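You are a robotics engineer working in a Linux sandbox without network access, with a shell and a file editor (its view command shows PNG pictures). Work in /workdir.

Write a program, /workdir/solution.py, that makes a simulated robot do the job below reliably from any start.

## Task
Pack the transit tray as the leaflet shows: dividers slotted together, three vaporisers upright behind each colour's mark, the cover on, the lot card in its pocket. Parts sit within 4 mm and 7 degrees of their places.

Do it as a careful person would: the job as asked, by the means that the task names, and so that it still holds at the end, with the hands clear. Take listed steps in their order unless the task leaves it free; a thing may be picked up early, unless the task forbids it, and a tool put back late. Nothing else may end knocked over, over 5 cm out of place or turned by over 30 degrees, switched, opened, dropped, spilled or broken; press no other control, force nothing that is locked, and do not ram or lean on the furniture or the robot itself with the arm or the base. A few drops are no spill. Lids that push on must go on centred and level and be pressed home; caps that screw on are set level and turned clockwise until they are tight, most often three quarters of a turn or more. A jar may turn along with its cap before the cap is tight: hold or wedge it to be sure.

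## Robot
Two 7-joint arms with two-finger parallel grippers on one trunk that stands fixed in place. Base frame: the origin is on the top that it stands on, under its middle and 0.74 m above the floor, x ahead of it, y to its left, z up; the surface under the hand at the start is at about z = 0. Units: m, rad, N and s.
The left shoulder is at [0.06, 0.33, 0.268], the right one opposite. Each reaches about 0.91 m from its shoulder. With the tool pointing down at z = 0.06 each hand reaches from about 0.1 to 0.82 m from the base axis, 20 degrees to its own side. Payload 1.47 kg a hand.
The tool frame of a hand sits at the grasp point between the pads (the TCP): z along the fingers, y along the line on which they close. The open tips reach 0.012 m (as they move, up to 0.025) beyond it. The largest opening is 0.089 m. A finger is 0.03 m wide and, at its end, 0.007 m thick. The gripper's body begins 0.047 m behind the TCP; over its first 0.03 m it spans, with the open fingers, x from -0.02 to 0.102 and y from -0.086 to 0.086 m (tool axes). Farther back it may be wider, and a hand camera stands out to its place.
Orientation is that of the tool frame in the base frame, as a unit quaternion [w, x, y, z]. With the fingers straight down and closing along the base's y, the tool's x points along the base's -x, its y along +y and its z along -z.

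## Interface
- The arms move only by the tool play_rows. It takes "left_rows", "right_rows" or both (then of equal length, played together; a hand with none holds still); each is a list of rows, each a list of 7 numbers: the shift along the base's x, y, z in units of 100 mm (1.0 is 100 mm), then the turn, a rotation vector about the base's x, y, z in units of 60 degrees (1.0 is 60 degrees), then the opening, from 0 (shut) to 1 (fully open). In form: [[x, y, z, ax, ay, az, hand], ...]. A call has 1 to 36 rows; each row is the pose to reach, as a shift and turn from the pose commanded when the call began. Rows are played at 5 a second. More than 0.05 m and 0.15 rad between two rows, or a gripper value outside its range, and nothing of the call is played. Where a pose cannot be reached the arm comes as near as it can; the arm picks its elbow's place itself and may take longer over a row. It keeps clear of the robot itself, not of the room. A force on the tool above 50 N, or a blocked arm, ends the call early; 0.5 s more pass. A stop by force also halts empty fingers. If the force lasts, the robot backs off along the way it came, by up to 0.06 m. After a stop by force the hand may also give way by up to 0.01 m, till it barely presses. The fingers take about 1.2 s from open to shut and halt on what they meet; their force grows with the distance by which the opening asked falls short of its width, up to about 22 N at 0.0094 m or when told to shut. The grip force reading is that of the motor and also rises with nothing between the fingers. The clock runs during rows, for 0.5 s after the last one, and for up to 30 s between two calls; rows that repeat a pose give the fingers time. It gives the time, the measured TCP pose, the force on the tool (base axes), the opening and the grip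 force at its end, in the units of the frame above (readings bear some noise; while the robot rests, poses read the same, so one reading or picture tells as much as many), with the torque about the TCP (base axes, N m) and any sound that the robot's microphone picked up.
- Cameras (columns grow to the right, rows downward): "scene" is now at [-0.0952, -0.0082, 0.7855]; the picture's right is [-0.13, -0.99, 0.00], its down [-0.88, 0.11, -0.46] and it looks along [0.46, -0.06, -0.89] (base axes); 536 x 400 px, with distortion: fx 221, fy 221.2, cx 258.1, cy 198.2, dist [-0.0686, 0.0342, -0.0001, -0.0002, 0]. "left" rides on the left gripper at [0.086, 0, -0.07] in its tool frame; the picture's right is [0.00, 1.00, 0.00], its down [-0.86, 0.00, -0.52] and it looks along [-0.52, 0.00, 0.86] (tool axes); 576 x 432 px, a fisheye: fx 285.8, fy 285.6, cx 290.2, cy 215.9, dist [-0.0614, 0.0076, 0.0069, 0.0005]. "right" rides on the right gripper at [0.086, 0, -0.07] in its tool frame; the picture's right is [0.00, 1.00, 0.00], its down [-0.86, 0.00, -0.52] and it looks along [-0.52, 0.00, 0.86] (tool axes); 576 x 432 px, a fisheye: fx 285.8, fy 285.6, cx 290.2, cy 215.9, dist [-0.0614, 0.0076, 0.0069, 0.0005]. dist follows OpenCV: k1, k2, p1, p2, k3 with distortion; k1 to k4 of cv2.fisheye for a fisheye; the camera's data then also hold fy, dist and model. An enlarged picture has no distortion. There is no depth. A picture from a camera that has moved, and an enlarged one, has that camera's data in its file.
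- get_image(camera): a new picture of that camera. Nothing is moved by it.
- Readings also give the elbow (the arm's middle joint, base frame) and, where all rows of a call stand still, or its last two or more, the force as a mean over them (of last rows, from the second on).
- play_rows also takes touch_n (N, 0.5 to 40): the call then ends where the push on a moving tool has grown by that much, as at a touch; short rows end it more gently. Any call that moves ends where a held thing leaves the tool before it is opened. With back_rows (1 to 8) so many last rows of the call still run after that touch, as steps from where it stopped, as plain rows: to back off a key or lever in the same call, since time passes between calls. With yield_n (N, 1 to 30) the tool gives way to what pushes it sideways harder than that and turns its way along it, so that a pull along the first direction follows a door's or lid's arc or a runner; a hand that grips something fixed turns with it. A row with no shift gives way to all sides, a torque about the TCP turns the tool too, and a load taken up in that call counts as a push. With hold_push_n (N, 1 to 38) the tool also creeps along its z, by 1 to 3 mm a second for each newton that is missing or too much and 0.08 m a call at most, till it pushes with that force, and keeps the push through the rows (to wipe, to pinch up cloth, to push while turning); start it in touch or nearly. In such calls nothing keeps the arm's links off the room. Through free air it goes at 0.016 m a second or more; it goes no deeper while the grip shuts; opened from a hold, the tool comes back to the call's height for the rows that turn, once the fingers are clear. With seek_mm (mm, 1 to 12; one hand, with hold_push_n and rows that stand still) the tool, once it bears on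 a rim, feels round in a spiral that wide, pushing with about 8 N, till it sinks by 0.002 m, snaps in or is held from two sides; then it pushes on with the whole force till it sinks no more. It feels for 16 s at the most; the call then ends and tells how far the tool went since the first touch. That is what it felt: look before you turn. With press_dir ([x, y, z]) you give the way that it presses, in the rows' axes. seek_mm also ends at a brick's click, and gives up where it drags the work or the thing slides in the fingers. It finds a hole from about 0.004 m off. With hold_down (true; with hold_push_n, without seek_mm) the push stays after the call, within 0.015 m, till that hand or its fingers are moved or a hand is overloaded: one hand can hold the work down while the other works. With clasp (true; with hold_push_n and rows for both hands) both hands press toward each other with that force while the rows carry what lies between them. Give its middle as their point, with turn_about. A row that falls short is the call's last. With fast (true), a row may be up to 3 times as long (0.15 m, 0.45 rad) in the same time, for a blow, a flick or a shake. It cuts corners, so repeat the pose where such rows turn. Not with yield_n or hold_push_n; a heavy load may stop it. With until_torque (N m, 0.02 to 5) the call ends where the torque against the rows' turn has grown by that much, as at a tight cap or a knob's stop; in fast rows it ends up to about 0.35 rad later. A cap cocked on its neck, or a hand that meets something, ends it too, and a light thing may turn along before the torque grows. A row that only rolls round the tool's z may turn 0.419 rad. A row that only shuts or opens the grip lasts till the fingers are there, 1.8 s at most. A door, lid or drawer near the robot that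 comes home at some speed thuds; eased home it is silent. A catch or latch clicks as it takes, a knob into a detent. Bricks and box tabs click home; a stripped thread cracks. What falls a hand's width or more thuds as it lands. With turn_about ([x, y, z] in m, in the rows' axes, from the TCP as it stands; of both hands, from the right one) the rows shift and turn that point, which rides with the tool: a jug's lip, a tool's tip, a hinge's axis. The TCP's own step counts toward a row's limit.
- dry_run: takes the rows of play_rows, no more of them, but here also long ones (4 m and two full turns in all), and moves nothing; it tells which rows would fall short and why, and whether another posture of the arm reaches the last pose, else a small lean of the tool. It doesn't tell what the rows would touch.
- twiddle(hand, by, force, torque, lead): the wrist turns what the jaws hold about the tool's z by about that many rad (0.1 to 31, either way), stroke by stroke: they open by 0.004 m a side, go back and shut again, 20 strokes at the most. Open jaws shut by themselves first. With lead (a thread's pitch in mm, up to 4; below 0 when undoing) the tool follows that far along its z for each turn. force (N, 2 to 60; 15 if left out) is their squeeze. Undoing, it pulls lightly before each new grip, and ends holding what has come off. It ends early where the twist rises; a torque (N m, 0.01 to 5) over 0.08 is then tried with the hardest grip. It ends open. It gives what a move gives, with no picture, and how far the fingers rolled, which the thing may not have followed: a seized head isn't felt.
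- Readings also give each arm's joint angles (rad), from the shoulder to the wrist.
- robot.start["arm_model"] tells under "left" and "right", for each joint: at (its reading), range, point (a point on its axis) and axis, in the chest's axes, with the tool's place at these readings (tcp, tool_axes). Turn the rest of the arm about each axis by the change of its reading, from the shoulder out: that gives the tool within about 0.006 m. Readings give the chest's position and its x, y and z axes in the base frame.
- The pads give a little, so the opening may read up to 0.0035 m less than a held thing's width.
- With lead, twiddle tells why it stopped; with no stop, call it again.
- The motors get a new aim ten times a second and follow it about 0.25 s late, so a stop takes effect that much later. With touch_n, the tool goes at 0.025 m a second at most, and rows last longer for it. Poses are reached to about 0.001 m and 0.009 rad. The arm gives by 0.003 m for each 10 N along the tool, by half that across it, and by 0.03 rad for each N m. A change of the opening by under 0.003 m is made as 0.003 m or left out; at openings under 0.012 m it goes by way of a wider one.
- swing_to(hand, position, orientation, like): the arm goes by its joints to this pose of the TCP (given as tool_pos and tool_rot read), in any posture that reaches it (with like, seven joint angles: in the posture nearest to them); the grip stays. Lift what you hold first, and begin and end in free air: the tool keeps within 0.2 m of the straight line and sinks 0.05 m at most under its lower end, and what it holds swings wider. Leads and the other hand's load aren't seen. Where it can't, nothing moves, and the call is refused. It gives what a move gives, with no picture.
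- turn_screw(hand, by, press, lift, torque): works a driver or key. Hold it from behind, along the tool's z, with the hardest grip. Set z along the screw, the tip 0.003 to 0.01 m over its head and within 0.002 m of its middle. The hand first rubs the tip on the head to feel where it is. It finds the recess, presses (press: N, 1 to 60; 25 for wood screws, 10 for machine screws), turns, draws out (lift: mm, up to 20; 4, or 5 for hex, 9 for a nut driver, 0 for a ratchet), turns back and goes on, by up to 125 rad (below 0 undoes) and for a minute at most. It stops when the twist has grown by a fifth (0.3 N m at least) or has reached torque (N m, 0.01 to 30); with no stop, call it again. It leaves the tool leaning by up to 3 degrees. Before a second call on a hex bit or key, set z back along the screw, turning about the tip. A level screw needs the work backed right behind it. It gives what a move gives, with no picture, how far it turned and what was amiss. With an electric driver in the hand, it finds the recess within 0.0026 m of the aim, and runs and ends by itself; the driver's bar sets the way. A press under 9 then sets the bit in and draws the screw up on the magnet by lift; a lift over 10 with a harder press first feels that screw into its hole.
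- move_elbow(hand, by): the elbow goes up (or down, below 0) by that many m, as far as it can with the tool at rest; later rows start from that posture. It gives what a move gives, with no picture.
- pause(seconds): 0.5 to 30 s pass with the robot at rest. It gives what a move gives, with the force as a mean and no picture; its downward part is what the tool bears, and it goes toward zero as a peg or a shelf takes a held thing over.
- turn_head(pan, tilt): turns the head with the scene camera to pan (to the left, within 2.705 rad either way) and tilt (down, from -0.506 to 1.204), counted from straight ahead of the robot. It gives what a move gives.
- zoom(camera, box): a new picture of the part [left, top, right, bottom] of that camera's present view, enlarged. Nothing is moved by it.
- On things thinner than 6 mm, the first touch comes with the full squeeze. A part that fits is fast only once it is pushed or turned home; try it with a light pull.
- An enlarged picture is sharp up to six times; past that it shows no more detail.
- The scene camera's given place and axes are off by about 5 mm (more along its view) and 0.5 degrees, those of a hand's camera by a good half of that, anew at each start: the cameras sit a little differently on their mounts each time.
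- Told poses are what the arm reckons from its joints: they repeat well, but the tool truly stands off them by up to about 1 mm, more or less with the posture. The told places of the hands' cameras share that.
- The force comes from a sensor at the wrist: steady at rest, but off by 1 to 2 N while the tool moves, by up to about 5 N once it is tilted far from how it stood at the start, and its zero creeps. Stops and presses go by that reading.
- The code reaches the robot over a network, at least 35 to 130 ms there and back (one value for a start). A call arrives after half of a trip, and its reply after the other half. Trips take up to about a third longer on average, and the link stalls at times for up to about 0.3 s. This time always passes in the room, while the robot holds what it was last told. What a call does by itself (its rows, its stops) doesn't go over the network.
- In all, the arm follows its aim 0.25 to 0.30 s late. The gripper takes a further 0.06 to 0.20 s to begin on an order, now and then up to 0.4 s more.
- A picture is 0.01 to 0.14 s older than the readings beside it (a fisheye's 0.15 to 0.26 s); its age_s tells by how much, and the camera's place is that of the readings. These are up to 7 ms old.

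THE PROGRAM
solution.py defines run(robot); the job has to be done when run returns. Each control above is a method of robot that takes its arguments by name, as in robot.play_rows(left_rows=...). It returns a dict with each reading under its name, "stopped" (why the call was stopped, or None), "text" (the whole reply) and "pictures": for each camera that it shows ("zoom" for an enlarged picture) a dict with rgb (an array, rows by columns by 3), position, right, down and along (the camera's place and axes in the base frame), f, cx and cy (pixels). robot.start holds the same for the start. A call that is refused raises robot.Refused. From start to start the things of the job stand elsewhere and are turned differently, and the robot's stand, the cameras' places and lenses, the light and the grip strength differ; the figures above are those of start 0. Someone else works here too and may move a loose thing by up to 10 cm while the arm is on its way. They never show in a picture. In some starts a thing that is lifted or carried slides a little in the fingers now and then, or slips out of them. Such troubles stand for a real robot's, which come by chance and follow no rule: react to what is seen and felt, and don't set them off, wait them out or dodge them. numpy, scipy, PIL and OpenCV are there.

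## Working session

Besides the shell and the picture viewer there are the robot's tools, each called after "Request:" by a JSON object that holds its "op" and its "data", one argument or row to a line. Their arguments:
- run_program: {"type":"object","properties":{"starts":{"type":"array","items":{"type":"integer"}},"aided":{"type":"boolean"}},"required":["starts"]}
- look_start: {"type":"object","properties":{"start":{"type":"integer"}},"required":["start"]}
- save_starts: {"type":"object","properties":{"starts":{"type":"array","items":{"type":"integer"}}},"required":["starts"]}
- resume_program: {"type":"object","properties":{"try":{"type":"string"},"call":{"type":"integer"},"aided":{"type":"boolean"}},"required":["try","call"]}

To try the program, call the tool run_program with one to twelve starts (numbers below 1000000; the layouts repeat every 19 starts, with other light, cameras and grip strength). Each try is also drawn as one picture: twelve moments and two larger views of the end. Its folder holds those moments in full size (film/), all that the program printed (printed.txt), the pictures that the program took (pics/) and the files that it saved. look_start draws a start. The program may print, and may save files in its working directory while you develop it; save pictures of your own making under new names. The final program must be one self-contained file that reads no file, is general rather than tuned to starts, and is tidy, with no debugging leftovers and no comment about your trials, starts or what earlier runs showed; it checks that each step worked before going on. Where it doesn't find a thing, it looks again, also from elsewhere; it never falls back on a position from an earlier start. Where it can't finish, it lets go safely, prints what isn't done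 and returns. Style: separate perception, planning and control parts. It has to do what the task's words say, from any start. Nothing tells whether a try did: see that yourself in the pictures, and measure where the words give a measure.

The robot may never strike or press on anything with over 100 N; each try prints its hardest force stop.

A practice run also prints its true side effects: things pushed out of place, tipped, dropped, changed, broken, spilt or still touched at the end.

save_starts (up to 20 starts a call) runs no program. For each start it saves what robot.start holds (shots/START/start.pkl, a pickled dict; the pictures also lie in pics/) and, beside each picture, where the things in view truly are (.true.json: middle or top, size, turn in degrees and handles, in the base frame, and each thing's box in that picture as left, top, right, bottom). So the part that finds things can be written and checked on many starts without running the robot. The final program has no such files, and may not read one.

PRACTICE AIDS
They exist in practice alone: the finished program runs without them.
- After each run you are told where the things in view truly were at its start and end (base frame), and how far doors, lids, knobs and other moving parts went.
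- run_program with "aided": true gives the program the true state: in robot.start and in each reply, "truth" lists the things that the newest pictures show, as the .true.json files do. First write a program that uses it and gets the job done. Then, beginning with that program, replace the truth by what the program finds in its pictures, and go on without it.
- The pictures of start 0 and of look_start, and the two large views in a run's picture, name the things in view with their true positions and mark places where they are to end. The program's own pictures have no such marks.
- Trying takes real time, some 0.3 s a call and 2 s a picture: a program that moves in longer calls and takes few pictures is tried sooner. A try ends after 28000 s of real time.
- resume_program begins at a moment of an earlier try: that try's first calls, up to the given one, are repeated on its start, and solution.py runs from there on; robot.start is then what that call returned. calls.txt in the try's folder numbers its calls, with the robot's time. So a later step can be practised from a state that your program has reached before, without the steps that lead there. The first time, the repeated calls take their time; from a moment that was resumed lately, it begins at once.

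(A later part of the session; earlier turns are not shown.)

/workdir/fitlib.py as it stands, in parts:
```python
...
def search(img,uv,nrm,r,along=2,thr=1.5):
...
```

```bash
cd /workdir; python3 - <<'EOF'
import glob,re,numpy as np
# divider attempts: sequence per place
for d in sorted(glob.glob('runs/015_start*')):
    L=open(d+'/log.txt').read().split('\n');o='';kind=''
    for l in L:
        if '=====' in l: kind=l.split('===== ')[1];o+=' |'+kind[0].upper() if 'divider' in kind else ''
        if 'divider' not in kind: continue
        m=re.search(r'(toe|heel|lowered) (STOP)? *at \[\s*(\S+)\s+(\S+)\s+(\S+)',l)
        if m:
            if m[1]=='toe' and m[2]: o+=' t%.0f'%float(m[5])
            if m[1]=='heel' and m[2]: o+=' h'
            if m[1]=='lowered': o+=' [%.0f]'%float(m[5])
        if 'SETBACK' in l: o+=' X'
    print(d[-2:],o[:330],L[-2][-14:])
EOF
```

```text
38  |L [0] |L [0] |S [0] |S [14] [-1] |S [0] d; real 1761 s
39  |L [1] |L [0] |S [13] [13] [13] [12] [-1] |S [12] [13] [13] [12] [14] [13] [13] [14] X [0] |S [0] d; real 2277 s
41  |L [0] |L [0] |S [-0] |S [14] [13] [14] [13] t26 [14] [14] [13] X [14] [12] [13] [14] t27 [13] [14] [15] X [0] |S [13] [13] [14] [14] [14] [13] [13] [14] X X X X d; real 2155 s
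42  |L [0] |L [0] |S [13] [12] [13] [12] [14] [12] [13] [12] X [0] |S [1] |S [0] d; real 2081 s
44  |L [0] |L [0] |S [0] |S [13] [12] [13] [11] [13] [12] [13] [1] |S [-0] d; real 2364 s
47  |L [0] |L [0] |S [12] [11] [12] [11] [12] [9] [11] [10] X [0] |S [0] |S [-0] d; real 2579 s
49  |L [-0] |L [1] |S [-1] |S [-0] |S X X X X d; real 1087 s
51  |L [0] |L [0] |S [13] [12] [13] [12] [13] [12] [12] [12] X [13] [13] [12] [13] [-1] |S [13] [13] [13] [11] [14] [12] [12] [14] X [13] [13] [13] [12] [14] [11] [13] [11] X [12] [13] [12] [12] [13] [11] [13] h X [13] [12] [13] [12] [14] [12] [12] [12] X d; real 2750 s
52  |L [0] |L [0] |S [1] |S [13] [13] [12] [12] [12] [10] [10] [11] X [13] [12] [12] [11] [13] [0] |S [-0] d; real 2357 s
53  |L [1] |L [0] |S [13] [12] [14] [12] [13] [13] [12] [11] X [13] [13] [12] [12] [13] [12] [13] [11] X [13] [13] [13] [11] [13] [12] [13] [11] X [13] [13] [13] [12] [13] [-0] |S [13] [13] [14] [12] [12] [12] [13] [11] X [0] |S [13] [12] [13] [12] [-0] d; real 3720 s
54  |L [-0] |L [0] |S [-0] |S [0] |S [1] d; real 1837 s
55  |L [0] |L [0] |S [12] [13] [13] [11] [-0] |S [13] [13] [13] [13] [13] [11] t25 [10] X X X X d; real 1346 s
```

```bash
cd /workdir && grep -A46 -m1 "===== short" runs/015_start51/log.txt | grep -v "STOP play" | cut -c1-150
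```

```text
[ 142  225.2] ===== short divider
[ 147  231.0] route right 2.8 cost 0.9 w 2.6 grasp [ 415.7 -267.1  -80. ] tilt 0 
[ 150  233.4] examine  short divider [ 419.3 -267.7  -78.7] moved [ 3.6 -0.6  1.3] q 0.89
[ 153  241.8] gripped 2.5 24.6 [-0.5 -0.1  0.2]
[ 157  248.6] sight hold [-0.7  0.6  0.  -0.  -0.  -0. ] q 0.88 tray [-0.  -0.7  0.1] q 0.85
[ 159  249.8]   TRUTH short divider [ 0.4 -0.7  0.3] [0.091, 0.003, 0.046]
[ 163  255.4] sight hold [-0.   0.1 -0.  -0.   0.  -0.1] q 0.88 tray [ 0.1  0.2 -0.1] q 0.92
[ 165  256.7]   TRUTH short divider [0.1 0.3 0.4] [0.091, 0.003, 0.046]
[ 168  262.4]   toe  at [-1.2  0.1 15.4 -0.3  3.5  0.2] F [-0.2 -0.1  0.4] T [ 0.9 -2.1  2. ] w 2.5
[ 169  263.8]   slid  at [ 0.7 -0.  15.4 -0.2  3.6  0.2] F [-2.7  0.9  1.5] T [2.3 4.9 4. ] w 2.5
[ 170  266.3]   heel  at [ 1.5  0.4 13.  -0.  -0.2 -0. ] F [-2.3 -0.3  2.4] T [-2.1 -0.9 -1. ] w 2.5
[ 171  267.5]   lowered STOP at [ 0.3  0.5 12.6 -0.2 -0.7 -0. ] F [-0.8 -0.2  1.2] T [ 0.7 -6.   0. ] w 2.5
[ 175  270.5] sight hold [-0.3 -0.   0.  -0.  -0.  -0.1] q 0.98 tray [-0.1  0.1  0. ] q 0.90
[ 177  271.8]   TRUTH short divider [-0.5  0.1  0.2] [0.091, 0.003, 0.046]
[ 180  277.5]   toe  at [-1.4  0.2 15.2 -0.3  3.1 -0.1] F [-0.4 -0.4  0.3] T [ 4.7 -5.3  1. ] w 2.5
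[ 181  278.9]   slid  at [ 0.4  0.  15.3 -0.3  3.1 -0.1] F [-1.3  0.1  0.5] T [ 1.8 -4.1  1. ] w 2.5
[ 182  281.4]   heel  at [ 1.4  0.4 13.  -0.3 -0.4  0. ] F [-2.1  0.2  2.7] T [ 0.9 -1.1  2. ] w 2.5
[ 183  282.6]   lowered STOP at [-0.5  0.7 12.2 -0.4 -0.7  0. ] F [-0.9 -0.1  1.1] T [ 0.6 -7.   0. ] w 2.5
[ 187  285.6] sight hold [-0.1  0.   0.  -0.  -0.  -0. ] q 0.98 tray [0.1 0.1 0. ] q 0.89
[ 189  286.9]   TRUTH short divider [0.3 0.2 0.6] [0.091, 0.003, 0.046]
[ 192  292.6]   toe  at [-1.1 -0.5 15.6  0.1  3.2 -0. ] F [-0.3 -0.2  0.3] T [ 2.8 -4.2 -0. ] w 2.5
[ 193  294.0]   slid  at [ 0.3  0.1 15.7 -0.   3.7 -0. ] F [-3.3 -0.3  1.2] T [-4.5  9.3 -1. ] w 2.5
[ 194  296.5]   heel  at [ 1.  -0.  13.7 -0.   0.6  0.1] F [-5.  -0.2  3.7] T [ 1.7 11.9  0. ] w 2.5
[ 195  297.7]   lowered STOP at [ 0.1  0.4 13.4 -0.  -0.   0.1] F [-1.6  0.1  1.7] T [ -0.6 -10.    1. ] w 2.5
[ 199  300.7] sight hold [-0.2 -0.   0.   0.  -0.   0. ] q 0.87 tray [-0.1  0.4 -0. ] q 0.94
[ 201  301.9]   TRUTH short divider [-0.2  0.1  1.2] [0.091, 0.003, 0.046]
[ 204  307.7]   toe  at [-1.6 -0.2 14.6 -0.   3.2  0.1] F [-0.2  0.1  0.3] T [-2.1 -1.9  1. ] w 2.5
[ 205  309.0]   slid  at [ 0.5  0.  14.7  0.1  3.3  0.1] F [-2.1  0.9  1. ] T [ 0.9 -1.1  4. ] w 2.5
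[ 206  311.6]   heel  at [ 1.1  0.2 12.8 -0.   0.1  0. ] F [-1.8 -0.5  3.1] T [-3.2 -3.8 -3. ] w 2.5
[ 207  312.8]   lowered STOP at [-0.5  0.4 12.3 -0.  -0.3 -0.1] F [-0.7  0.1  0.7] T [ 0.8 -4.1  1. ] w 2.5
[ 211  315.7] sight hold [-0.3  0.   0.  -0.  -0.  -0. ] q 0.87 tray [-0.1  0.   0. ] q 0.92
[ 213  317.0]   TRUTH short divider [0.3 0.4 1.1] [0.091, 0.003, 0.046]
[ 216  322.8]   toe  at [-0.8 -0.3 15.2 -0.2  3.3 -0. ] F [-0.4  0.2  0.3] T [-4.2 -2.8  2. ] w 2.5
[ 217  324.1]   slid  at [-0.4 -0.2 15.7 -0.1  3.6 -0. ] F [-4.5  0.1  2.1] T [-2.2 13.2  1. ] w 2.5
[ 218  326.7]   heel  at [ 1.6  0.1 14.   0.2  0.5 -0. ] F [-6.3  0.3  4.4] T [ 2.  16.9 -1. ] w 2.5
[ 219  327.9]   lowered STOP at [ 2.8  0.7 12.8  0.3 -0.4 -0. ] F [-0.1  0.  -0.1] T [-0.  0.  1.] w 2.5
[ 223  330.9] sight hold [-0.6  0.   0.  -0.  -0.  -0. ] q 0.74 tray [0.3 2.2 0.1] q 0.90
[ 225  332.2]   TRUTH short divider [-0.1  0.   1.4] [0.091, 0.003, 0.046]
[ 228  337.9]   toe  at [-1.5 -0.1 15.3 -0.3  3.5  0.3] F [-0.1  0.2  0.2] T [-2.1 -0.9  1. ] w 2.5
[ 229  339.3]   slid  at [ 1.3 -0.1 15.3 -0.3  3.5  0.3] F [0.  0.2 0.2] T [-1.9  1.1  1. ] w 2.5
[ 230  341.8]   heel  at [ 1.6  0.  12.9 -0.2  0.3  0.3] F [-0.2  0.1  0.5] T [-0.1 -2.  -0. ] w 2.5
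[ 231  342.9]   lowered STOP at [ 0.3  0.2 12.4 -0.4 -0.   0.3] F [0.  0.  0.1] T [0.1 2.  1. ] w 2.5
[ 235  345.9] sight hold [-0.6 -0.   0.   0.  -0.  -0.1] q 0.88 tray [-0.2  0.1  0. ] q 0.91
[ 237  347.2]   TRUTH short divider [-0.2 -0.1  1.4] [0.091, 0.003, 0.046]
[ 240  352.9]   toe  at [-2.1 -0.3 15.   0.1  3.4  0.1] F [-0.3  0.   0.4] T [-0.2 -3.   1. ] w 2.5
[ 241  354.3]   slid  at [ 1.2 -0.7 15.2  0.1  3.4  0.1] F [-0.3  0.1  0.2] T [-1.2 -2.9  1. ] w 2.5
[ 242  356.8]   heel  at [ 2.2 -0.3 12.3 -0.  -0.2  0.1] F [-0.1  0.8 -0. ] T [-11.    0.6  -0. ] w 2.5
```

```bash
cd /workdir && f() { grep -v "TRUTH\|STOP play\|  toe\|  slid\|  heel" runs/015_start$1/log.txt | tail -$2 | cut -c1-${3:-210}; echo; }; f 42 24; f 44 34 ; f 49 16; f 55 8; f 41 8
```

```text
[ 724 1218.3] SHORT right hand out of reach, approached as far as the arm can: row 2 (row 2: joint 1, 6 at its end (1 is at the shoulder); short by 0.027 m and 0.0 rad)
[ 724 1218.3] SETBACK the right arm was held up: None
[ 725 1219.6] SHORT right hand out of reach, approached as far as the arm can: row 2 (row 2: joint 1, 6 at its end (1 is at the shoulder); short by 0.024 m and 0.0 rad)
[ 725 1219.6] Traceback (most recent call last):
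  File "solution.py", line 1689, in run
    else: _run(_Spy(robot))
          ~~~~^^^^^^^^^^^^^
  File "solution.py", line 1566, in run
    Packer(robot).work()
    ~~~~~~~~~~~~~~~~~~^^
  File "solution.py", line 1554, in work
    self.free_hands()
    ~~~~~~~~~~~~~~~^^
  File "solution.py", line 1534, in free_hands
    arm.rise(SURVEY_Z)
    ~~~~~~~~^^^^^^^^^^
  File "solution.py", line 1149, in rise
    self.move(shift(z=z - self.aim[2, 3]) @ self.aim)
    ~~~~~~~~~^^^^^^^^^^^^^^^^^^^^^^^^^^^^^^^^^^^^^^^^
  File "solution.py", line 1137, in move
    raise Setback(f"the {self.side} arm was held up: {stopped}")
<run_path>.Setback: the right arm was held up: None

[ 725 1219.6] end; real 2081 s

[ 663 1094.4] examine teal vaporiser [313.3  25.2  63. ] moved [-0.8 -1.   2.8] q 0.94
[ 666 1100.5] gripped 10.8 28.3 [ 0.5 -0.3  0. ]
[ 670 1107.1] sight hold [ 0.4 -0.3 -0.1 -0.  -0.  -0. ] q 0.77 tray [-0.1  0.3 -0. ] q 0.76
[ 674 1119.1]   lowered STOP at [ 0.1 -0.4  0.8 -0.  -0.  -0.1] F [-0.   0.1  0.6] T [ 6.1 -1.7  2. ] w 10.8
[ 678 1122.6] confirm [-0.  -0.1 -0.5] q 0.96
[ 678 1122.6] ===== teal vaporiser
[ 683 1132.4] route right 2.8 cost 0.9 w 10.6 grasp [195.4  75.  -72.2] tilt 0 
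[ 686 1135.0] examine teal vaporiser [194.2  74.  -76.4] moved [-1.2 -1.  -4.2] q 0.93
[ 689 1141.0] gripped 10.8 27.7 [ 0.2 -0.3 -0.2]
[ 693 1148.2] sight hold [ 0.4 -0.  -0.   0.2 -0.   0.1] q 0.87 tray [ 0.8 -0.1  0.1] q 0.65
[ 697 1160.1]   lowered STOP at [-0.   0.4  0.8 -0.  -0.   0.1] F [0.2 0.2 0.5] T [-8.3  4.6  2. ] w 10.8
[ 701 1164.0] confirm [-0.8 -0.2  0.1] q 0.99
[ 701 1164.0] ===== cover
[ 706 1171.4] route right 0.0 cost 0.1 w 16.0 grasp [ 282.5 -487.5    0. ] tilt 0 
[ 709 1174.2] examine  cover [ 283.6 -488.    -0.1] moved [ 1.1 -0.5 -0.1] q 0.87
[ 712 1180.7] gripped 0.0 22.3 [ 0.5 -0.1 -0.3]
[ 713 1182.4] SETBACK the fingers missed it
[ 741 1213.5] survey 8 tray [ 264.3 -258.4  -93.1] l(342,625) c(310,-432)
[ 746 1225.8] route right 0.0 cost 0.7 w 16.0 grasp [ 310.  -432.5    0. ] tilt 0 
[ 749 1228.9] examine  cover [ 310.1 -433.7    0.7] moved [ 0.1 -1.2  0.7] q 0.79
[ 752 1235.3] gripped 16.1 28.3 [ 0.2 -0.6 -0.6]
[ 756 1242.7] sight hold [ 0.4 -0.2  0.   0.  -0.  -0.1] q 0.71 tray [-0.6 -0.5  0.2] q 0.66
[ 760 1252.4]   lowered  at [-0.1 -0.6  0.7  0.  -0.   0. ] F [-2.2  1.   4. ] T [-7.6 -7.4  8. ] w 16.1
[ 765 1262.9] pressed False 1.8 [-6.9 -3.  13.4]
[ 768 1265.2] confirm [0.  0.3 0.1] q 0.61
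[ 768 1265.2] ===== lot card
[ 768 1265.2] SETBACK no arm can take it to its place
[ 796 1298.0] survey 8 tray [ 264.3 -258.4  -93.1] l(342,625)
[ 796 1298.0] SETBACK no arm can take it to its place
[ 823 1333.8] survey 8 tray [ 264.3 -258.4  -93.1] l(342,625)
[ 823 1333.8] SETBACK no arm can take it to its place
[ 850 1370.8] survey 8 tray [ 264.3 -258.4  -93.1] l(342,625)
[ 850 1370.8] SETBACK no arm can take it to its place
[ 850 1370.8] end; real 2364 s

[ 226  365.6] pressed False 0.0 [-0.6  1.1  8. ]
[ 229  368.2] confirm [-0.1  0.5  0.2] q 0.85
[ 229  368.2] ===== short divider
[ 234  374.8] route left 0.0 cost 0.1 w 2.6 grasp [476.  -68.8 -92. ] tilt 0 
[ 237  377.3] examine  short divider [477.3 -69.9 -89.7] moved [ 1.3 -1.2  2.3] q 0.90
[ 240  385.7] gripped 2.4 24.4 [-0.2  0.   0.2]
[ 241  387.5] SETBACK the left arm was held up: stopped in row 6 (left hand): the held thing left the tool; the commanded pose is now the measured one
[ 269  417.9] survey 8 tray [ 281.3 -100.5  -97.3] s(281,-99) l(284,-76) c(318,-318) p(464,258) p(366,176) p(194,262) o(478,168) o(172,28) o(240,159) w(376,80) w(315,180) w(199,126) t(361,255) t(288,70) t(266,2
[ 269  417.9] SETBACK no arm can take it to its place
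[ 296  465.0] survey 8 tray [ 281.3 -100.5  -97.3] s(281,-99) l(284,-76) c(318,-315) p(464,258) p(366,176) p(194,262) o(478,168) o(173,28) o(240,159) w(376,80) w(315,180) w(198,126) t(361,255) t(288,70) t(266,2
[ 296  465.0] SETBACK no arm can take it to its place
[ 323  513.0] survey 8 tray [ 281.3 -100.5  -97.3] s(287,-58) l(283,-82) c(318,-315) p(464,258) p(366,176) p(194,262) o(478,168) o(172,28) o(240,159) w(376,80) w(315,180) w(198,126) t(360,255) t(288,70) t(266,2
[ 327  537.4] route right 0.0 cost 0.0 w 2.6 grasp [286.7 -58.1 172. ] tilt 0 
[ 330  540.7] examine  short divider [286.4 -58.3 172.8] moved [-0.2 -0.2  0.8] q 0.79
[ 332  547.0] SETBACK the fingers met something above it
[ 333  549.8] end; real 1087 s

[ 339  512.8] SETBACK it does not go in
[ 372  563.1] survey 8 tray [ 284.6 -300.7  -98.6] s(291,-276) s(288,-300) l(284,-324) c(338,-538) p(500,-59) p(354,-46) p(125,46) o(412,-24) o(242,-70) o(106,-230) w(465,-170) w(352,-109) w(248,-150) t(299,7) 
[ 372  563.1] SETBACK no arm can take it to its place
[ 399  608.9] survey 8 tray [ 284.6 -300.7  -98.6] s(291,-276) s(288,-300) l(284,-324) c(338,-538) p(500,-59) p(353,-46) p(125,46) o(412,-24) o(242,-70) o(106,-231) w(465,-170) w(352,-109) w(248,-150) t(299,8) 
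[ 399  608.9] SETBACK no arm can take it to its place
[ 426  653.6] survey 8 tray [ 284.6 -300.7  -98.6] s(291,-276) s(288,-300) l(284,-324) c(340,-538) p(500,-60) p(354,-46) p(125,46) o(242,-70) o(412,-24) o(106,-231) w(465,-170) w(352,-109) w(248,-150) t(299,8) 
[ 426  653.6] SETBACK no arm can take it to its place
[ 426  653.6] end; real 1346 s

[ 630  932.4] SETBACK it does not go in
[ 663  978.0] survey 8 tray [ 247.7 -124.6   64. ] s(228,-161) l(237,-139) c(338,-305) p(368,171) p(448,270) p(186,212) o(435,185) o(220,46) o(189,121) w(358,102) w(407,54) w(271,162) t(291,285) t(272,223) t(27
[ 663  978.0] SETBACK no arm can take it to its place
[ 690 1021.1] survey 8 tray [ 247.7 -124.6   64. ] s(228,-162) l(217,-183) c(338,-305) p(368,170) p(448,270) p(185,211) o(435,185) o(220,46) o(188,121) w(358,102) w(407,54) w(270,162) t(291,285) t(272,223) t(27
[ 690 1021.1] SETBACK no arm can take it to its place
[ 717 1064.8] survey 8 tray [ 247.7 -124.6   64. ] s(228,-162) l(217,-183) c(338,-305) p(368,170) p(448,270) p(186,211) o(434,185) o(220,46) o(189,121) w(358,102) w(407,54) w(271,162) t(291,285) t(272,223) t(27
[ 717 1064.8] SETBACK no arm can take it to its place
[ 717 1064.8] end; real 2155 s
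```

```bash
cd /workdir && grep -A14 "===== lot card" runs/015_start42/log.txt | grep -v TRUTH | cut -c1-230; for s in 39 47 52 53 54; do echo == $s;  grep -A40 "===== cover" runs/015_start$s/log.txt | grep -v "TRUTH\|STOP play" | cut -c14-140; done; grep -h "DRY\|REFUSED" runs/015_*/log.txt | cut -c14-150 | sed 's/[0-9.]\+/N/g' | sort | uniq -c | sort -rn | head -8
```

```text
[ 715 1205.0] ===== lot card
[ 720 1213.4] DRY ['right_rows'] right hand would fall short: row 3, 4 (row 3: joint 1, 6 at its end (1 is at the shoulder); short by 0.031 m and 0.0 rad; another posture of the arm reaches the last pose)
[ 720 1213.4] refused right 2.8 cost 0.9 w 2.4 grasp [448.5 -46.2 -88. ] tilt 0 right hand would fall short: row 3, 4 (row 3: joint 1, 6 at its end (1 is at the shoulder); short by 0.031 m and 0.0 rad; another posture of the arm r
[ 721 1215.0] SHORT right hand out of reach, approached as far as the arm can: row 4 (row 4: joint 1, 6 at its end (1 is at the shoulder); short by 0.022 m and 0.0 rad)
[ 721 1215.0] SETBACK the right arm was held up: None
[ 722 1216.2] SHORT right hand out of reach, approached as far as the arm can: row 2 (row 2: joint 1, 6 at its end (1 is at the shoulder); short by 0.022 m and 0.0 rad)
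[ 722 1216.2] SETBACK the right arm was held up: None
[ 723 1217.2] SHORT right hand out of reach, approached as far as the arm can: row 2 (row 2: joint 1, 6 at its end (1 is at the shoulder); short by 0.02 m and 0.0 rad)
[ 723 1217.2] SETBACK the right arm was held up: None
[ 724 1218.3] SHORT right hand out of reach, approached as far as the arm can: row 2 (row 2: joint 1, 6 at its end (1 is at the shoulder); short by 0.027 m and 0.0 rad)
[ 724 1218.3] SETBACK the right arm was held up: None
[ 725 1219.6] SHORT right hand out of reach, approached as far as the arm can: row 2 (row 2: joint 1, 6 at its end (1 is at the shoulder); short by 0.024 m and 0.0 rad)
[ 725 1219.6] Traceback (most recent call last):
  File "solution.py", line 1689, in run
    else: _run(_Spy(robot))
== 39
 ===== cover
 route right 0.0 cost 2.4 w 16.0 grasp [ 242.5 -315.     0. ] tilt 0 
 examine  cover [ 242.4 -315.6   -0.3] moved [-0.1 -0.6 -0.3] q 0.70
 gripped 16.0 28.3 [-0.2 -0.1  0.4]
 sight hold [ 1.   0.   0.1 -0.  -0.  -0. ] q 0.64 tray [ 0.5 -0.6  0. ] q 0.59
   lowered STOP at [-0.   0.4  0.5  0.   0.  -0.1] F [ 1.4  1.1 -2. ] T [-4.9 16.3  7. ] w 16.0
 pressed False 1.7 [-3.3 -2.6 13. ]
 confirm [-0.4 -0.2  0.1] q 0.60
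 ===== lot card
 route right 2.8 cost 0.9 w 2.4 grasp [454.  -70.8 -92. ] tilt 0 
 examine  lot card [451.9 -70.1 -90.3] moved [-2.1  0.7  1.7] q 0.92
 gripped 2.4 24.4 [-0.1  1.4  0. ]
 sight hold [-0.2 -0.   0.  -0.  -0.  -0. ] q 0.92 tray [-0.8 -0.5 -0.1] q 0.55
   lowered  at [ 0.4  0.2  0.3 -0.3  0.1 -0. ] F [ 0.3  1.2 -0. ] T [-14.    3.9   4.2] w 2.4
 card
 tipped False [0.3 1.5 0.1]
 pressed True 0.1 [0.5 1.3 1.4]
 confirm [-0.   0.8 -0.2] q 0.97
 end; real 2277 s
== 47
 ===== cover
 route right 0.0 cost 0.6 w 16.0 grasp [ 400.  -307.5   84. ] tilt 0 
 examine  cover [ 398.9 -306.8   84. ] moved [-1.1  0.7  0. ] q 0.84
 gripped 15.9 20.3 [-0.2  0.8  0.8]
 sight hold [ 1.2  0.4  0.1  0.  -0.   0.1] q 0.74 tray [ 2.2  2.5 -0.7] q 0.53
   lowered  at [ 0.6  0.7  0.3 -0.1 -0.   0.4] F [-2.3  1.6  4. ] T [ 7.9 19.5  0. ] w 15.9
 pressed False 1.9 [-3.3 -1.9 10.7]
 confirm [-0.3 -0.7  0.4] q 0.68
 ===== lot card
 route right 2.8 cost 0.9 w 2.4 grasp [452.5 -70.  -92. ] tilt 0 
 examine  lot card [451.5 -69.6 -89.9] moved [-1.   0.4  2.1] q 0.90
 gripped 2.4 18.1 [ 0.2  0.4 -0.3]
 sight hold [ 0.1  0.3 -0.  -0.   0.  -0.1] q 1.00 tray [-1.  -0.5  0.3] q 0.57
   lowered  at [-0.  -0.2 -0.1 -0.2  0.2  0.1] F [ 0.   0.5 -0.6] T [-4.9 -0.3  2.1] w 2.4
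 card
 tipped False [ 0.3  0.1 -0.4]
 pressed True 0.3 [0.4 0.5 0.1]
 confirm [-1.4 -1.   0.2] q 0.97
 end; real 2579 s
== 52
 ===== cover
 route right 2.8 cost 0.8 w 16.0 grasp [ 215. -510. -156.] tilt 0 
 examine  cover [ 214.8 -508.6   23.1] moved [-0.2  1.4 -0.9] q 0.85
 gripped 15.9 25.9 [ 1.1 -0.2  0.4]
 sight hold [-0.2  0.7  0.2  0.1  0.   0.2] q 0.56 tray [ 0.7  0.2 -0.6] q 0.37
   lowered STOP at [-0.7  0.5  0.5  0.2  0.1  0.2] F [-0.  -0.1 -1.8] T [ 1.8  6.8 -2. ] w 15.9
 pressed False 1.9 [-2.9 -1.1 16.8]
 confirm [0.4 0.  0. ] q 0.48
 ===== lot card
 route right 0.0 cost 0.3 w 2.4 grasp [ 491.5 -289.2  -88. ] tilt 0 
 examine  lot card [ 490.8 -289.6  -89.2] moved [-0.7 -0.4 -1.2] q 0.93
 gripped 2.4 23.3 [ 0.1 -0.1  0.1]
 sight hold [ 0.  -0.4  0.   0.  -0.   0.2] q 0.55 tray [-0.6  0.  -0. ] q 0.50
   lowered  at [ 0.5 -0.3  0.  -0.1 -0.2  0.3] F [ 0.9 -1.1  1.2] T [-7.9  3.6 -4. ] w 2.4
 card
 tipped False [0.3 0.2 0. ]
 pressed True 0.2 [0.  0.2 1. ]
 confirm [ 0.3 -0.3  0.1] q 0.99
 end; real 2357 s
== 53
 ===== cover
 route right 0.0 cost 0.5 w 16.0 grasp [ 242.5 -525.     4. ] tilt 0 
 examine  cover [ 243.2 -523.3    3.8] moved [ 0.7  1.7 -0.2] q 0.84
 gripped 15.8 27.9 [ 0.  -1.3  0.2]
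 sight hold [ 0.3  0.4  0.1  0.  -0.   0.1] q 0.69 tray [-0.5  0.4 -0. ] q 0.57
   lowered  at [-0.1 -1.2  0.3 -0.1  0.   0. ] F [0.1 0.7 4.1] T [13.5 40.9  6. ] w 15.8
 pressed False 2.2 [-6.7 -2.8 14.7]
 confirm [-0.1  0.9  0. ] q 0.74
 ===== lot card
 route right 2.8 cost 1.0 w 2.4 grasp [ 485.8 -216.7  104. ] tilt 0 
 examine  lot card [ 482.7 -214.5  -74.5] moved [-3.1  2.2  1.5] q 0.97
 gripped 2.5 24.7 [ 0.2 -0.1  0.4]
 sight hold [ 0.1 -0.3  0.   0.  -0.  -0.1] q 0.97 tray [-0.3 -0.  -0. ] q 0.54
   lowered  at [-0.4 -0.5  0.6 -0.1  0.2  0.1] F [-0.1 -0.   0.5] T [ 1.7  7.4 -2.9] w 2.5
 card
 tipped False [ 0.1 -0.3  0.2]
 pressed True 0.2 [ 0.7 -0.1  0.9]
 confirm [-0.3 -0.1 -0. ] q 0.98
 end; real 3720 s
== 54
 ===== cover
 route right 0.0 cost 1.3 w 16.0 grasp [ 232.5 -195.    -8. ] tilt 0 
 examine  cover [ 234.1 -196.   170.8] moved [ 1.6 -1.  -1.2] q 0.81
 gripped 16.1 27.7 [-0.1  0.5  0.4]
 sight hold [ 0.1  0.2  0.  -0.  -0.   0.1] q 0.67 tray [0.4 0.  0.6] q 0.66
   lowered  at [-0.6  0.3  0.5 -0.  -0.   0. ] F [ 0.2 -0.3  2.8] T [-9.6 10.4 18. ] w 16.1
 pressed False 2.3 [-3.2 -5.7 12.8]
 confirm [-0.9  0.4  0.2] q 0.63
 ===== lot card
 route right 0.0 cost 0.1 w 2.4 grasp [477.2 -21.3 -96. ] tilt 0 
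 examine  lot card [478.2 -22.8 -94.7] moved [ 1.  -1.5  1.3] q 0.96
 gripped 2.3 24.9 [0.2 0.6 0. ]
 sight hold [ 0.1 -0.4  0.   0.   0.   0.2] q 0.98 tray [-0.5 -0.7  0. ] q 0.71
   lowered STOP at [ 0.7  0.6  4.   0.2 -0.2  0. ] F [ 0.1  0.  -0.2] T [-2.   0.3  1. ] w 2.3
 sight hold [ 0.  -0.1  0.   0.  -0.   0.1] q 0.99 tray [ 0.5 -0.1  0. ] q 0.71
   lowered  at [ 0.1  0.3 -0.   0.1 -0.2  0.2] F [ 0.1 -0.2  0.3] T [-9.9  2.5  0.4] w 2.3
 card
 tipped False [-0.3  0.1 -0.6]
 pressed True 0.5 [-0.5  0.2  0.1]
 confirm [-0.5  0.1  0. ] q 0.99
 end; real 1837 s
      1  DRY ['right_rows'] right hand would fall short: row N, N (row N: joint N, N at its end (N is at the shoulder); short by N m and N 
      1  DRY ['right_rows'] right hand would fall short: row N, N (row N: joint N at its end (N is at the shoulder); short by N m and N rad
      1  DRY ['right_rows'] right hand would fall short: row N (row N: joint N at its end (N is at the shoulder); short by N m and N rad; a
```

```bash
cd /workdir && python3 - <<'EOF'
import glob,re,numpy as np
# truth offsets of held parts; vaporiser insertions
for d in sorted(glob.glob('runs/015_start*')):
    L=open(d+'/log.txt').read().split('\n');kind='';o='';big=[];prev=''
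    for l in L:
        if '=====' in l: kind=l.split('===== ')[1];o+=' |' if 'vapor' in kind else ''
        if 'sight' in l: prev=l
        m=re.search(r'TRUTH (.*?) \[\s*(\S+)\s+(\S+)\s+([-\d.]+)\s*\]',l)
        if m and m[1]==kind:
            v=np.array([float(m[i]) for i in(2,3,4)])
            if abs(v[2])>1.7 or abs(v[0])>2.6: big.append(l[:6]+kind[:7]+str(v)+re.search(r'q \S+',prev)[0])
        m=re.search(r'(lowered) (STOP)? *at \[\s*(\S+)\s+(\S+)\s+(\S+)',l)
        if m and 'vapor' in kind: o+=' %.0f'%float(m[5])
    print(d[-2:],o);print('     ',len(big),big[:3],big[-1:])
EOF
```

```text
38  | 0 | 0 | 1 | 0 | 1 | 1 | 0 | 0 | 1 | 1 | 1 |
      0 [] []
39  | 1 | 0 | 1 | 0 | 0 | 1 | 1 | 0 | 1 | 1 | 1 | 0
      0 [] []
41 
      0 [] []
42  | 0 | 0 | 1 | 0 | 1 | 0 | 0 | 1 | 1 | 0 | 0 | 1
      0 [] []
44  | 1 | 0 | 0 | 3 | 0 | 0 | 6 | 1 | 0 | 0 | 1 | 1
      3 ['[ 325 short d[-1.1  0.1 -4. ]q 0.83', '[ 331 short d[-1.4  0.4 -3.7]q 0.79', '[ 580 white v[-0.2  0.4 -5.6]q 0.59'] ['[ 580 white v[-0.2  0.4 -5.6]q 0.59']
47  | 5 | 2 | -0 | 0 | 46 46 46 46 45 45 46 44 -0 | 0 | 1 | 0 | -0 | 1 | 5 | 0
      4 ['[ 428 pink va[ 0.4  0.5 -4.2]q 0.55', '[ 560 orange [3.1 0.9 0.6]q 0.59', '[ 568 orange [4.2 1.3 1. ]q 0.52'] ['[ 576 orange [3.6 0.6 0.7]q 0.54']
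49 
      2 ['[ 172 short d[ 0.4 -0.1 -3.7]q 0.66', '[ 178 short d[ 0.7  0.1 -4.3]q 0.67'] ['[ 178 short d[ 0.7  0.1 -4.3]q 0.67']
51 
      0 [] []
52  | -0 | 1 | 0 | 0 | 0 | 0 | 0 | 0 | -0 | 0 | 0 | 0
      0 [] []
53  | 0 | 0 | 1 | 1 | 1 | 1 | -0 | 0 | 1 | 1 | 0 | 0
      0 [] []
54  | 0 | 1 | 1 | 1 | 0 | 0 | 0 | 0 | 0 | 0 | 1 | 0
      0 [] []
55 
      0 [] []
```

```bash
cd /workdir && awk '/===== orange/{n++} n==2' runs/015_start47/log.txt | head -34 | grep -v "STOP play" | cut -c1-130; ls runs/015_start47/o05[2-7]*
```

```text
[ 503  802.4] ===== orange vaporiser
[ 508  808.7] route left 0.0 cost 0.9 w 10.6 grasp [ 165.   141.2 -119.8] tilt 0 
[ 511  811.2] examine orange vaporiser [165.4 141.2  59.1] moved [ 0.4 -0.1 -1. ] q 0.92
[ 514  817.0] gripped 10.8 20.5 [-1.1 -0.3  0.1]
[ 518  822.6] sight hold [ 0.3 -0.4  0.1  0.1  0.  -0. ] q 0.92 tray [-4.2 -0.2  0. ] q 0.65
[ 520  823.9]   TRUTH orange vaporiser [ 0.5 -0.7  0.5] [0.038, 0.024, 0.109]
[ 522  830.4]   lowered STOP at [-0.4 -0.6 46.2  0.2 -0.2 -0. ] F [-0.1  0.4  0.3] T [-14.1  -0.2   1. ] w 10.8
[ 526  833.5] sight hold [ 0.1  0.2 -0.   0.1 -0.  -0. ] q 0.83 tray [1.  0.5 0. ] q 0.69
[ 528  834.7]   TRUTH orange vaporiser [ 0.3 -0.  -0.3] [0.038, 0.024, 0.109]
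[ 530  838.6]   lowered STOP at [-0.2 -1.6 45.8 -0.1 -0.3 -0.1] F [-0.3  0.8  0.4] T [-9.6 -3.5  1. ] w 10.8
[ 534  841.6] sight hold [ 0.2  0.4 -0.   0.2 -0.  -0.1] q 0.67 tray [-0.4 -0.1 -0. ] q 0.61
[ 536  842.9]   TRUTH orange vaporiser [ 0.8 -0.   0.9] [0.038, 0.024, 0.109]
[ 538  846.5]   lowered STOP at [-0.7 -0.5 45.5  0.  -0.2 -0.1] F [-0.6  0.9  0.3] T [-17.7   3.3   1. ] w 10.8
[ 542  849.6] sight hold [ 0.   0.4 -0.   0.2 -0.  -0.1] q 0.61 tray [-0.3  0.2  0. ] q 0.70
[ 544  850.8]   TRUTH orange vaporiser [1.7 1.1 0.5] [0.038, 0.024, 0.109]
[ 546  854.5]   lowered STOP at [-0.5 -0.8 45.5 -0.2 -0.2  0.4] F [-0.5  0.9  0.5] T [-15.4   1.7   1. ] w 10.8
[ 550  857.6] sight hold [ 0.   0.3 -0.   0.2 -0.  -0.1] q 0.60 tray [ 4.1  0.1 -0. ] q 0.69
[ 552  858.8]   TRUTH orange vaporiser [2.  0.8 0.3] [0.038, 0.024, 0.109]
[ 554  862.6]   lowered STOP at [ 0.6 -0.6 45.2 -0.1 -0.3  0.3] F [-0.7  0.8  0.5] T [-7.8 -8.3  1. ] w 10.8
[ 558  865.7] sight hold [ 0.   0.2 -0.   0.1 -0.  -0.1] q 0.59 tray [-0.2 -0.  -0. ] q 0.75
[ 560  867.0]   TRUTH orange vaporiser [3.1 0.9 0.6] [0.038, 0.024, 0.109]
[ 562  870.7]   lowered STOP at [-0.3 -0.4 44.6  0.1 -0.2  0.2] F [-1.3  0.5 -0. ] T [-6.1 -6.   1. ] w 10.8
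[ 566  873.8] sight hold [-0.1 -0.2 -0.   0.  -0.  -0. ] q 0.52 tray [ 0.3 -0.1  0. ] q 0.72
[ 568  875.0]   TRUTH orange vaporiser [4.2 1.3 1. ] [0.038, 0.024, 0.109]
[ 570  878.6]   lowered STOP at [-0.9  0.1 46.3  0.2  0.   0.1] F [-0.5  0.8  0.9] T [-10.9  -1.7   1. ] w 10.8
[ 574  881.6] sight hold [-0.   0.2  0.   0.1  0.  -0. ] q 0.54 tray [-0.2 -0.1 -0. ] q 0.68
[ 576  882.9]   TRUTH orange vaporiser [3.6 0.6 0.7] [0.038, 0.024, 0.109]
[ 578  886.7]   lowered STOP at [-1.3  0.5 44.5  0.2  0.   0.1] F [-1.   0.8  0.4] T [-12.9   5.1  -0. ] w 10.8
[ 579  887.7] SETBACK it does not go in
[ 612  935.6] survey 8 tray [225.1 -77.1 -98.8] l(452,-70) c(400,-308) o(115,-17) o(167,150) w(372,131) w(298,79) w(254,177) t(217
[ 617  958.5] route left 0.0 cost 1.5 w 10.6 grasp [ 164.   144.3 -119.8] tilt 14 
[ 620  961.4] examine orange vaporiser [168.3 149.2  58.8] moved [ 1.3 -0.4 -1.4] q 0.93
[ 623  967.2] gripped 10.8 21.2 [-0.8 -0.4 -0.5]
[ 627  973.0] sight hold [-0.1  0.1  0.   0.2  0.  -0.2] q 0.62 tray [-0.  -0.1  0.1] q 0.66
runs/015_start47/o0520_sight103.jpg
runs/015_start47/o0528_sight105.jpg
runs/015_start47/o0536_sight107.jpg
runs/015_start47/o0544_sight109.jpg
runs/015_start47/o0552_sight111.jpg
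runs/015_start47/o0560_sight113.jpg
runs/015_start47/o0568_sight115.jpg
runs/015_start47/o0576_sight117.jpg
```

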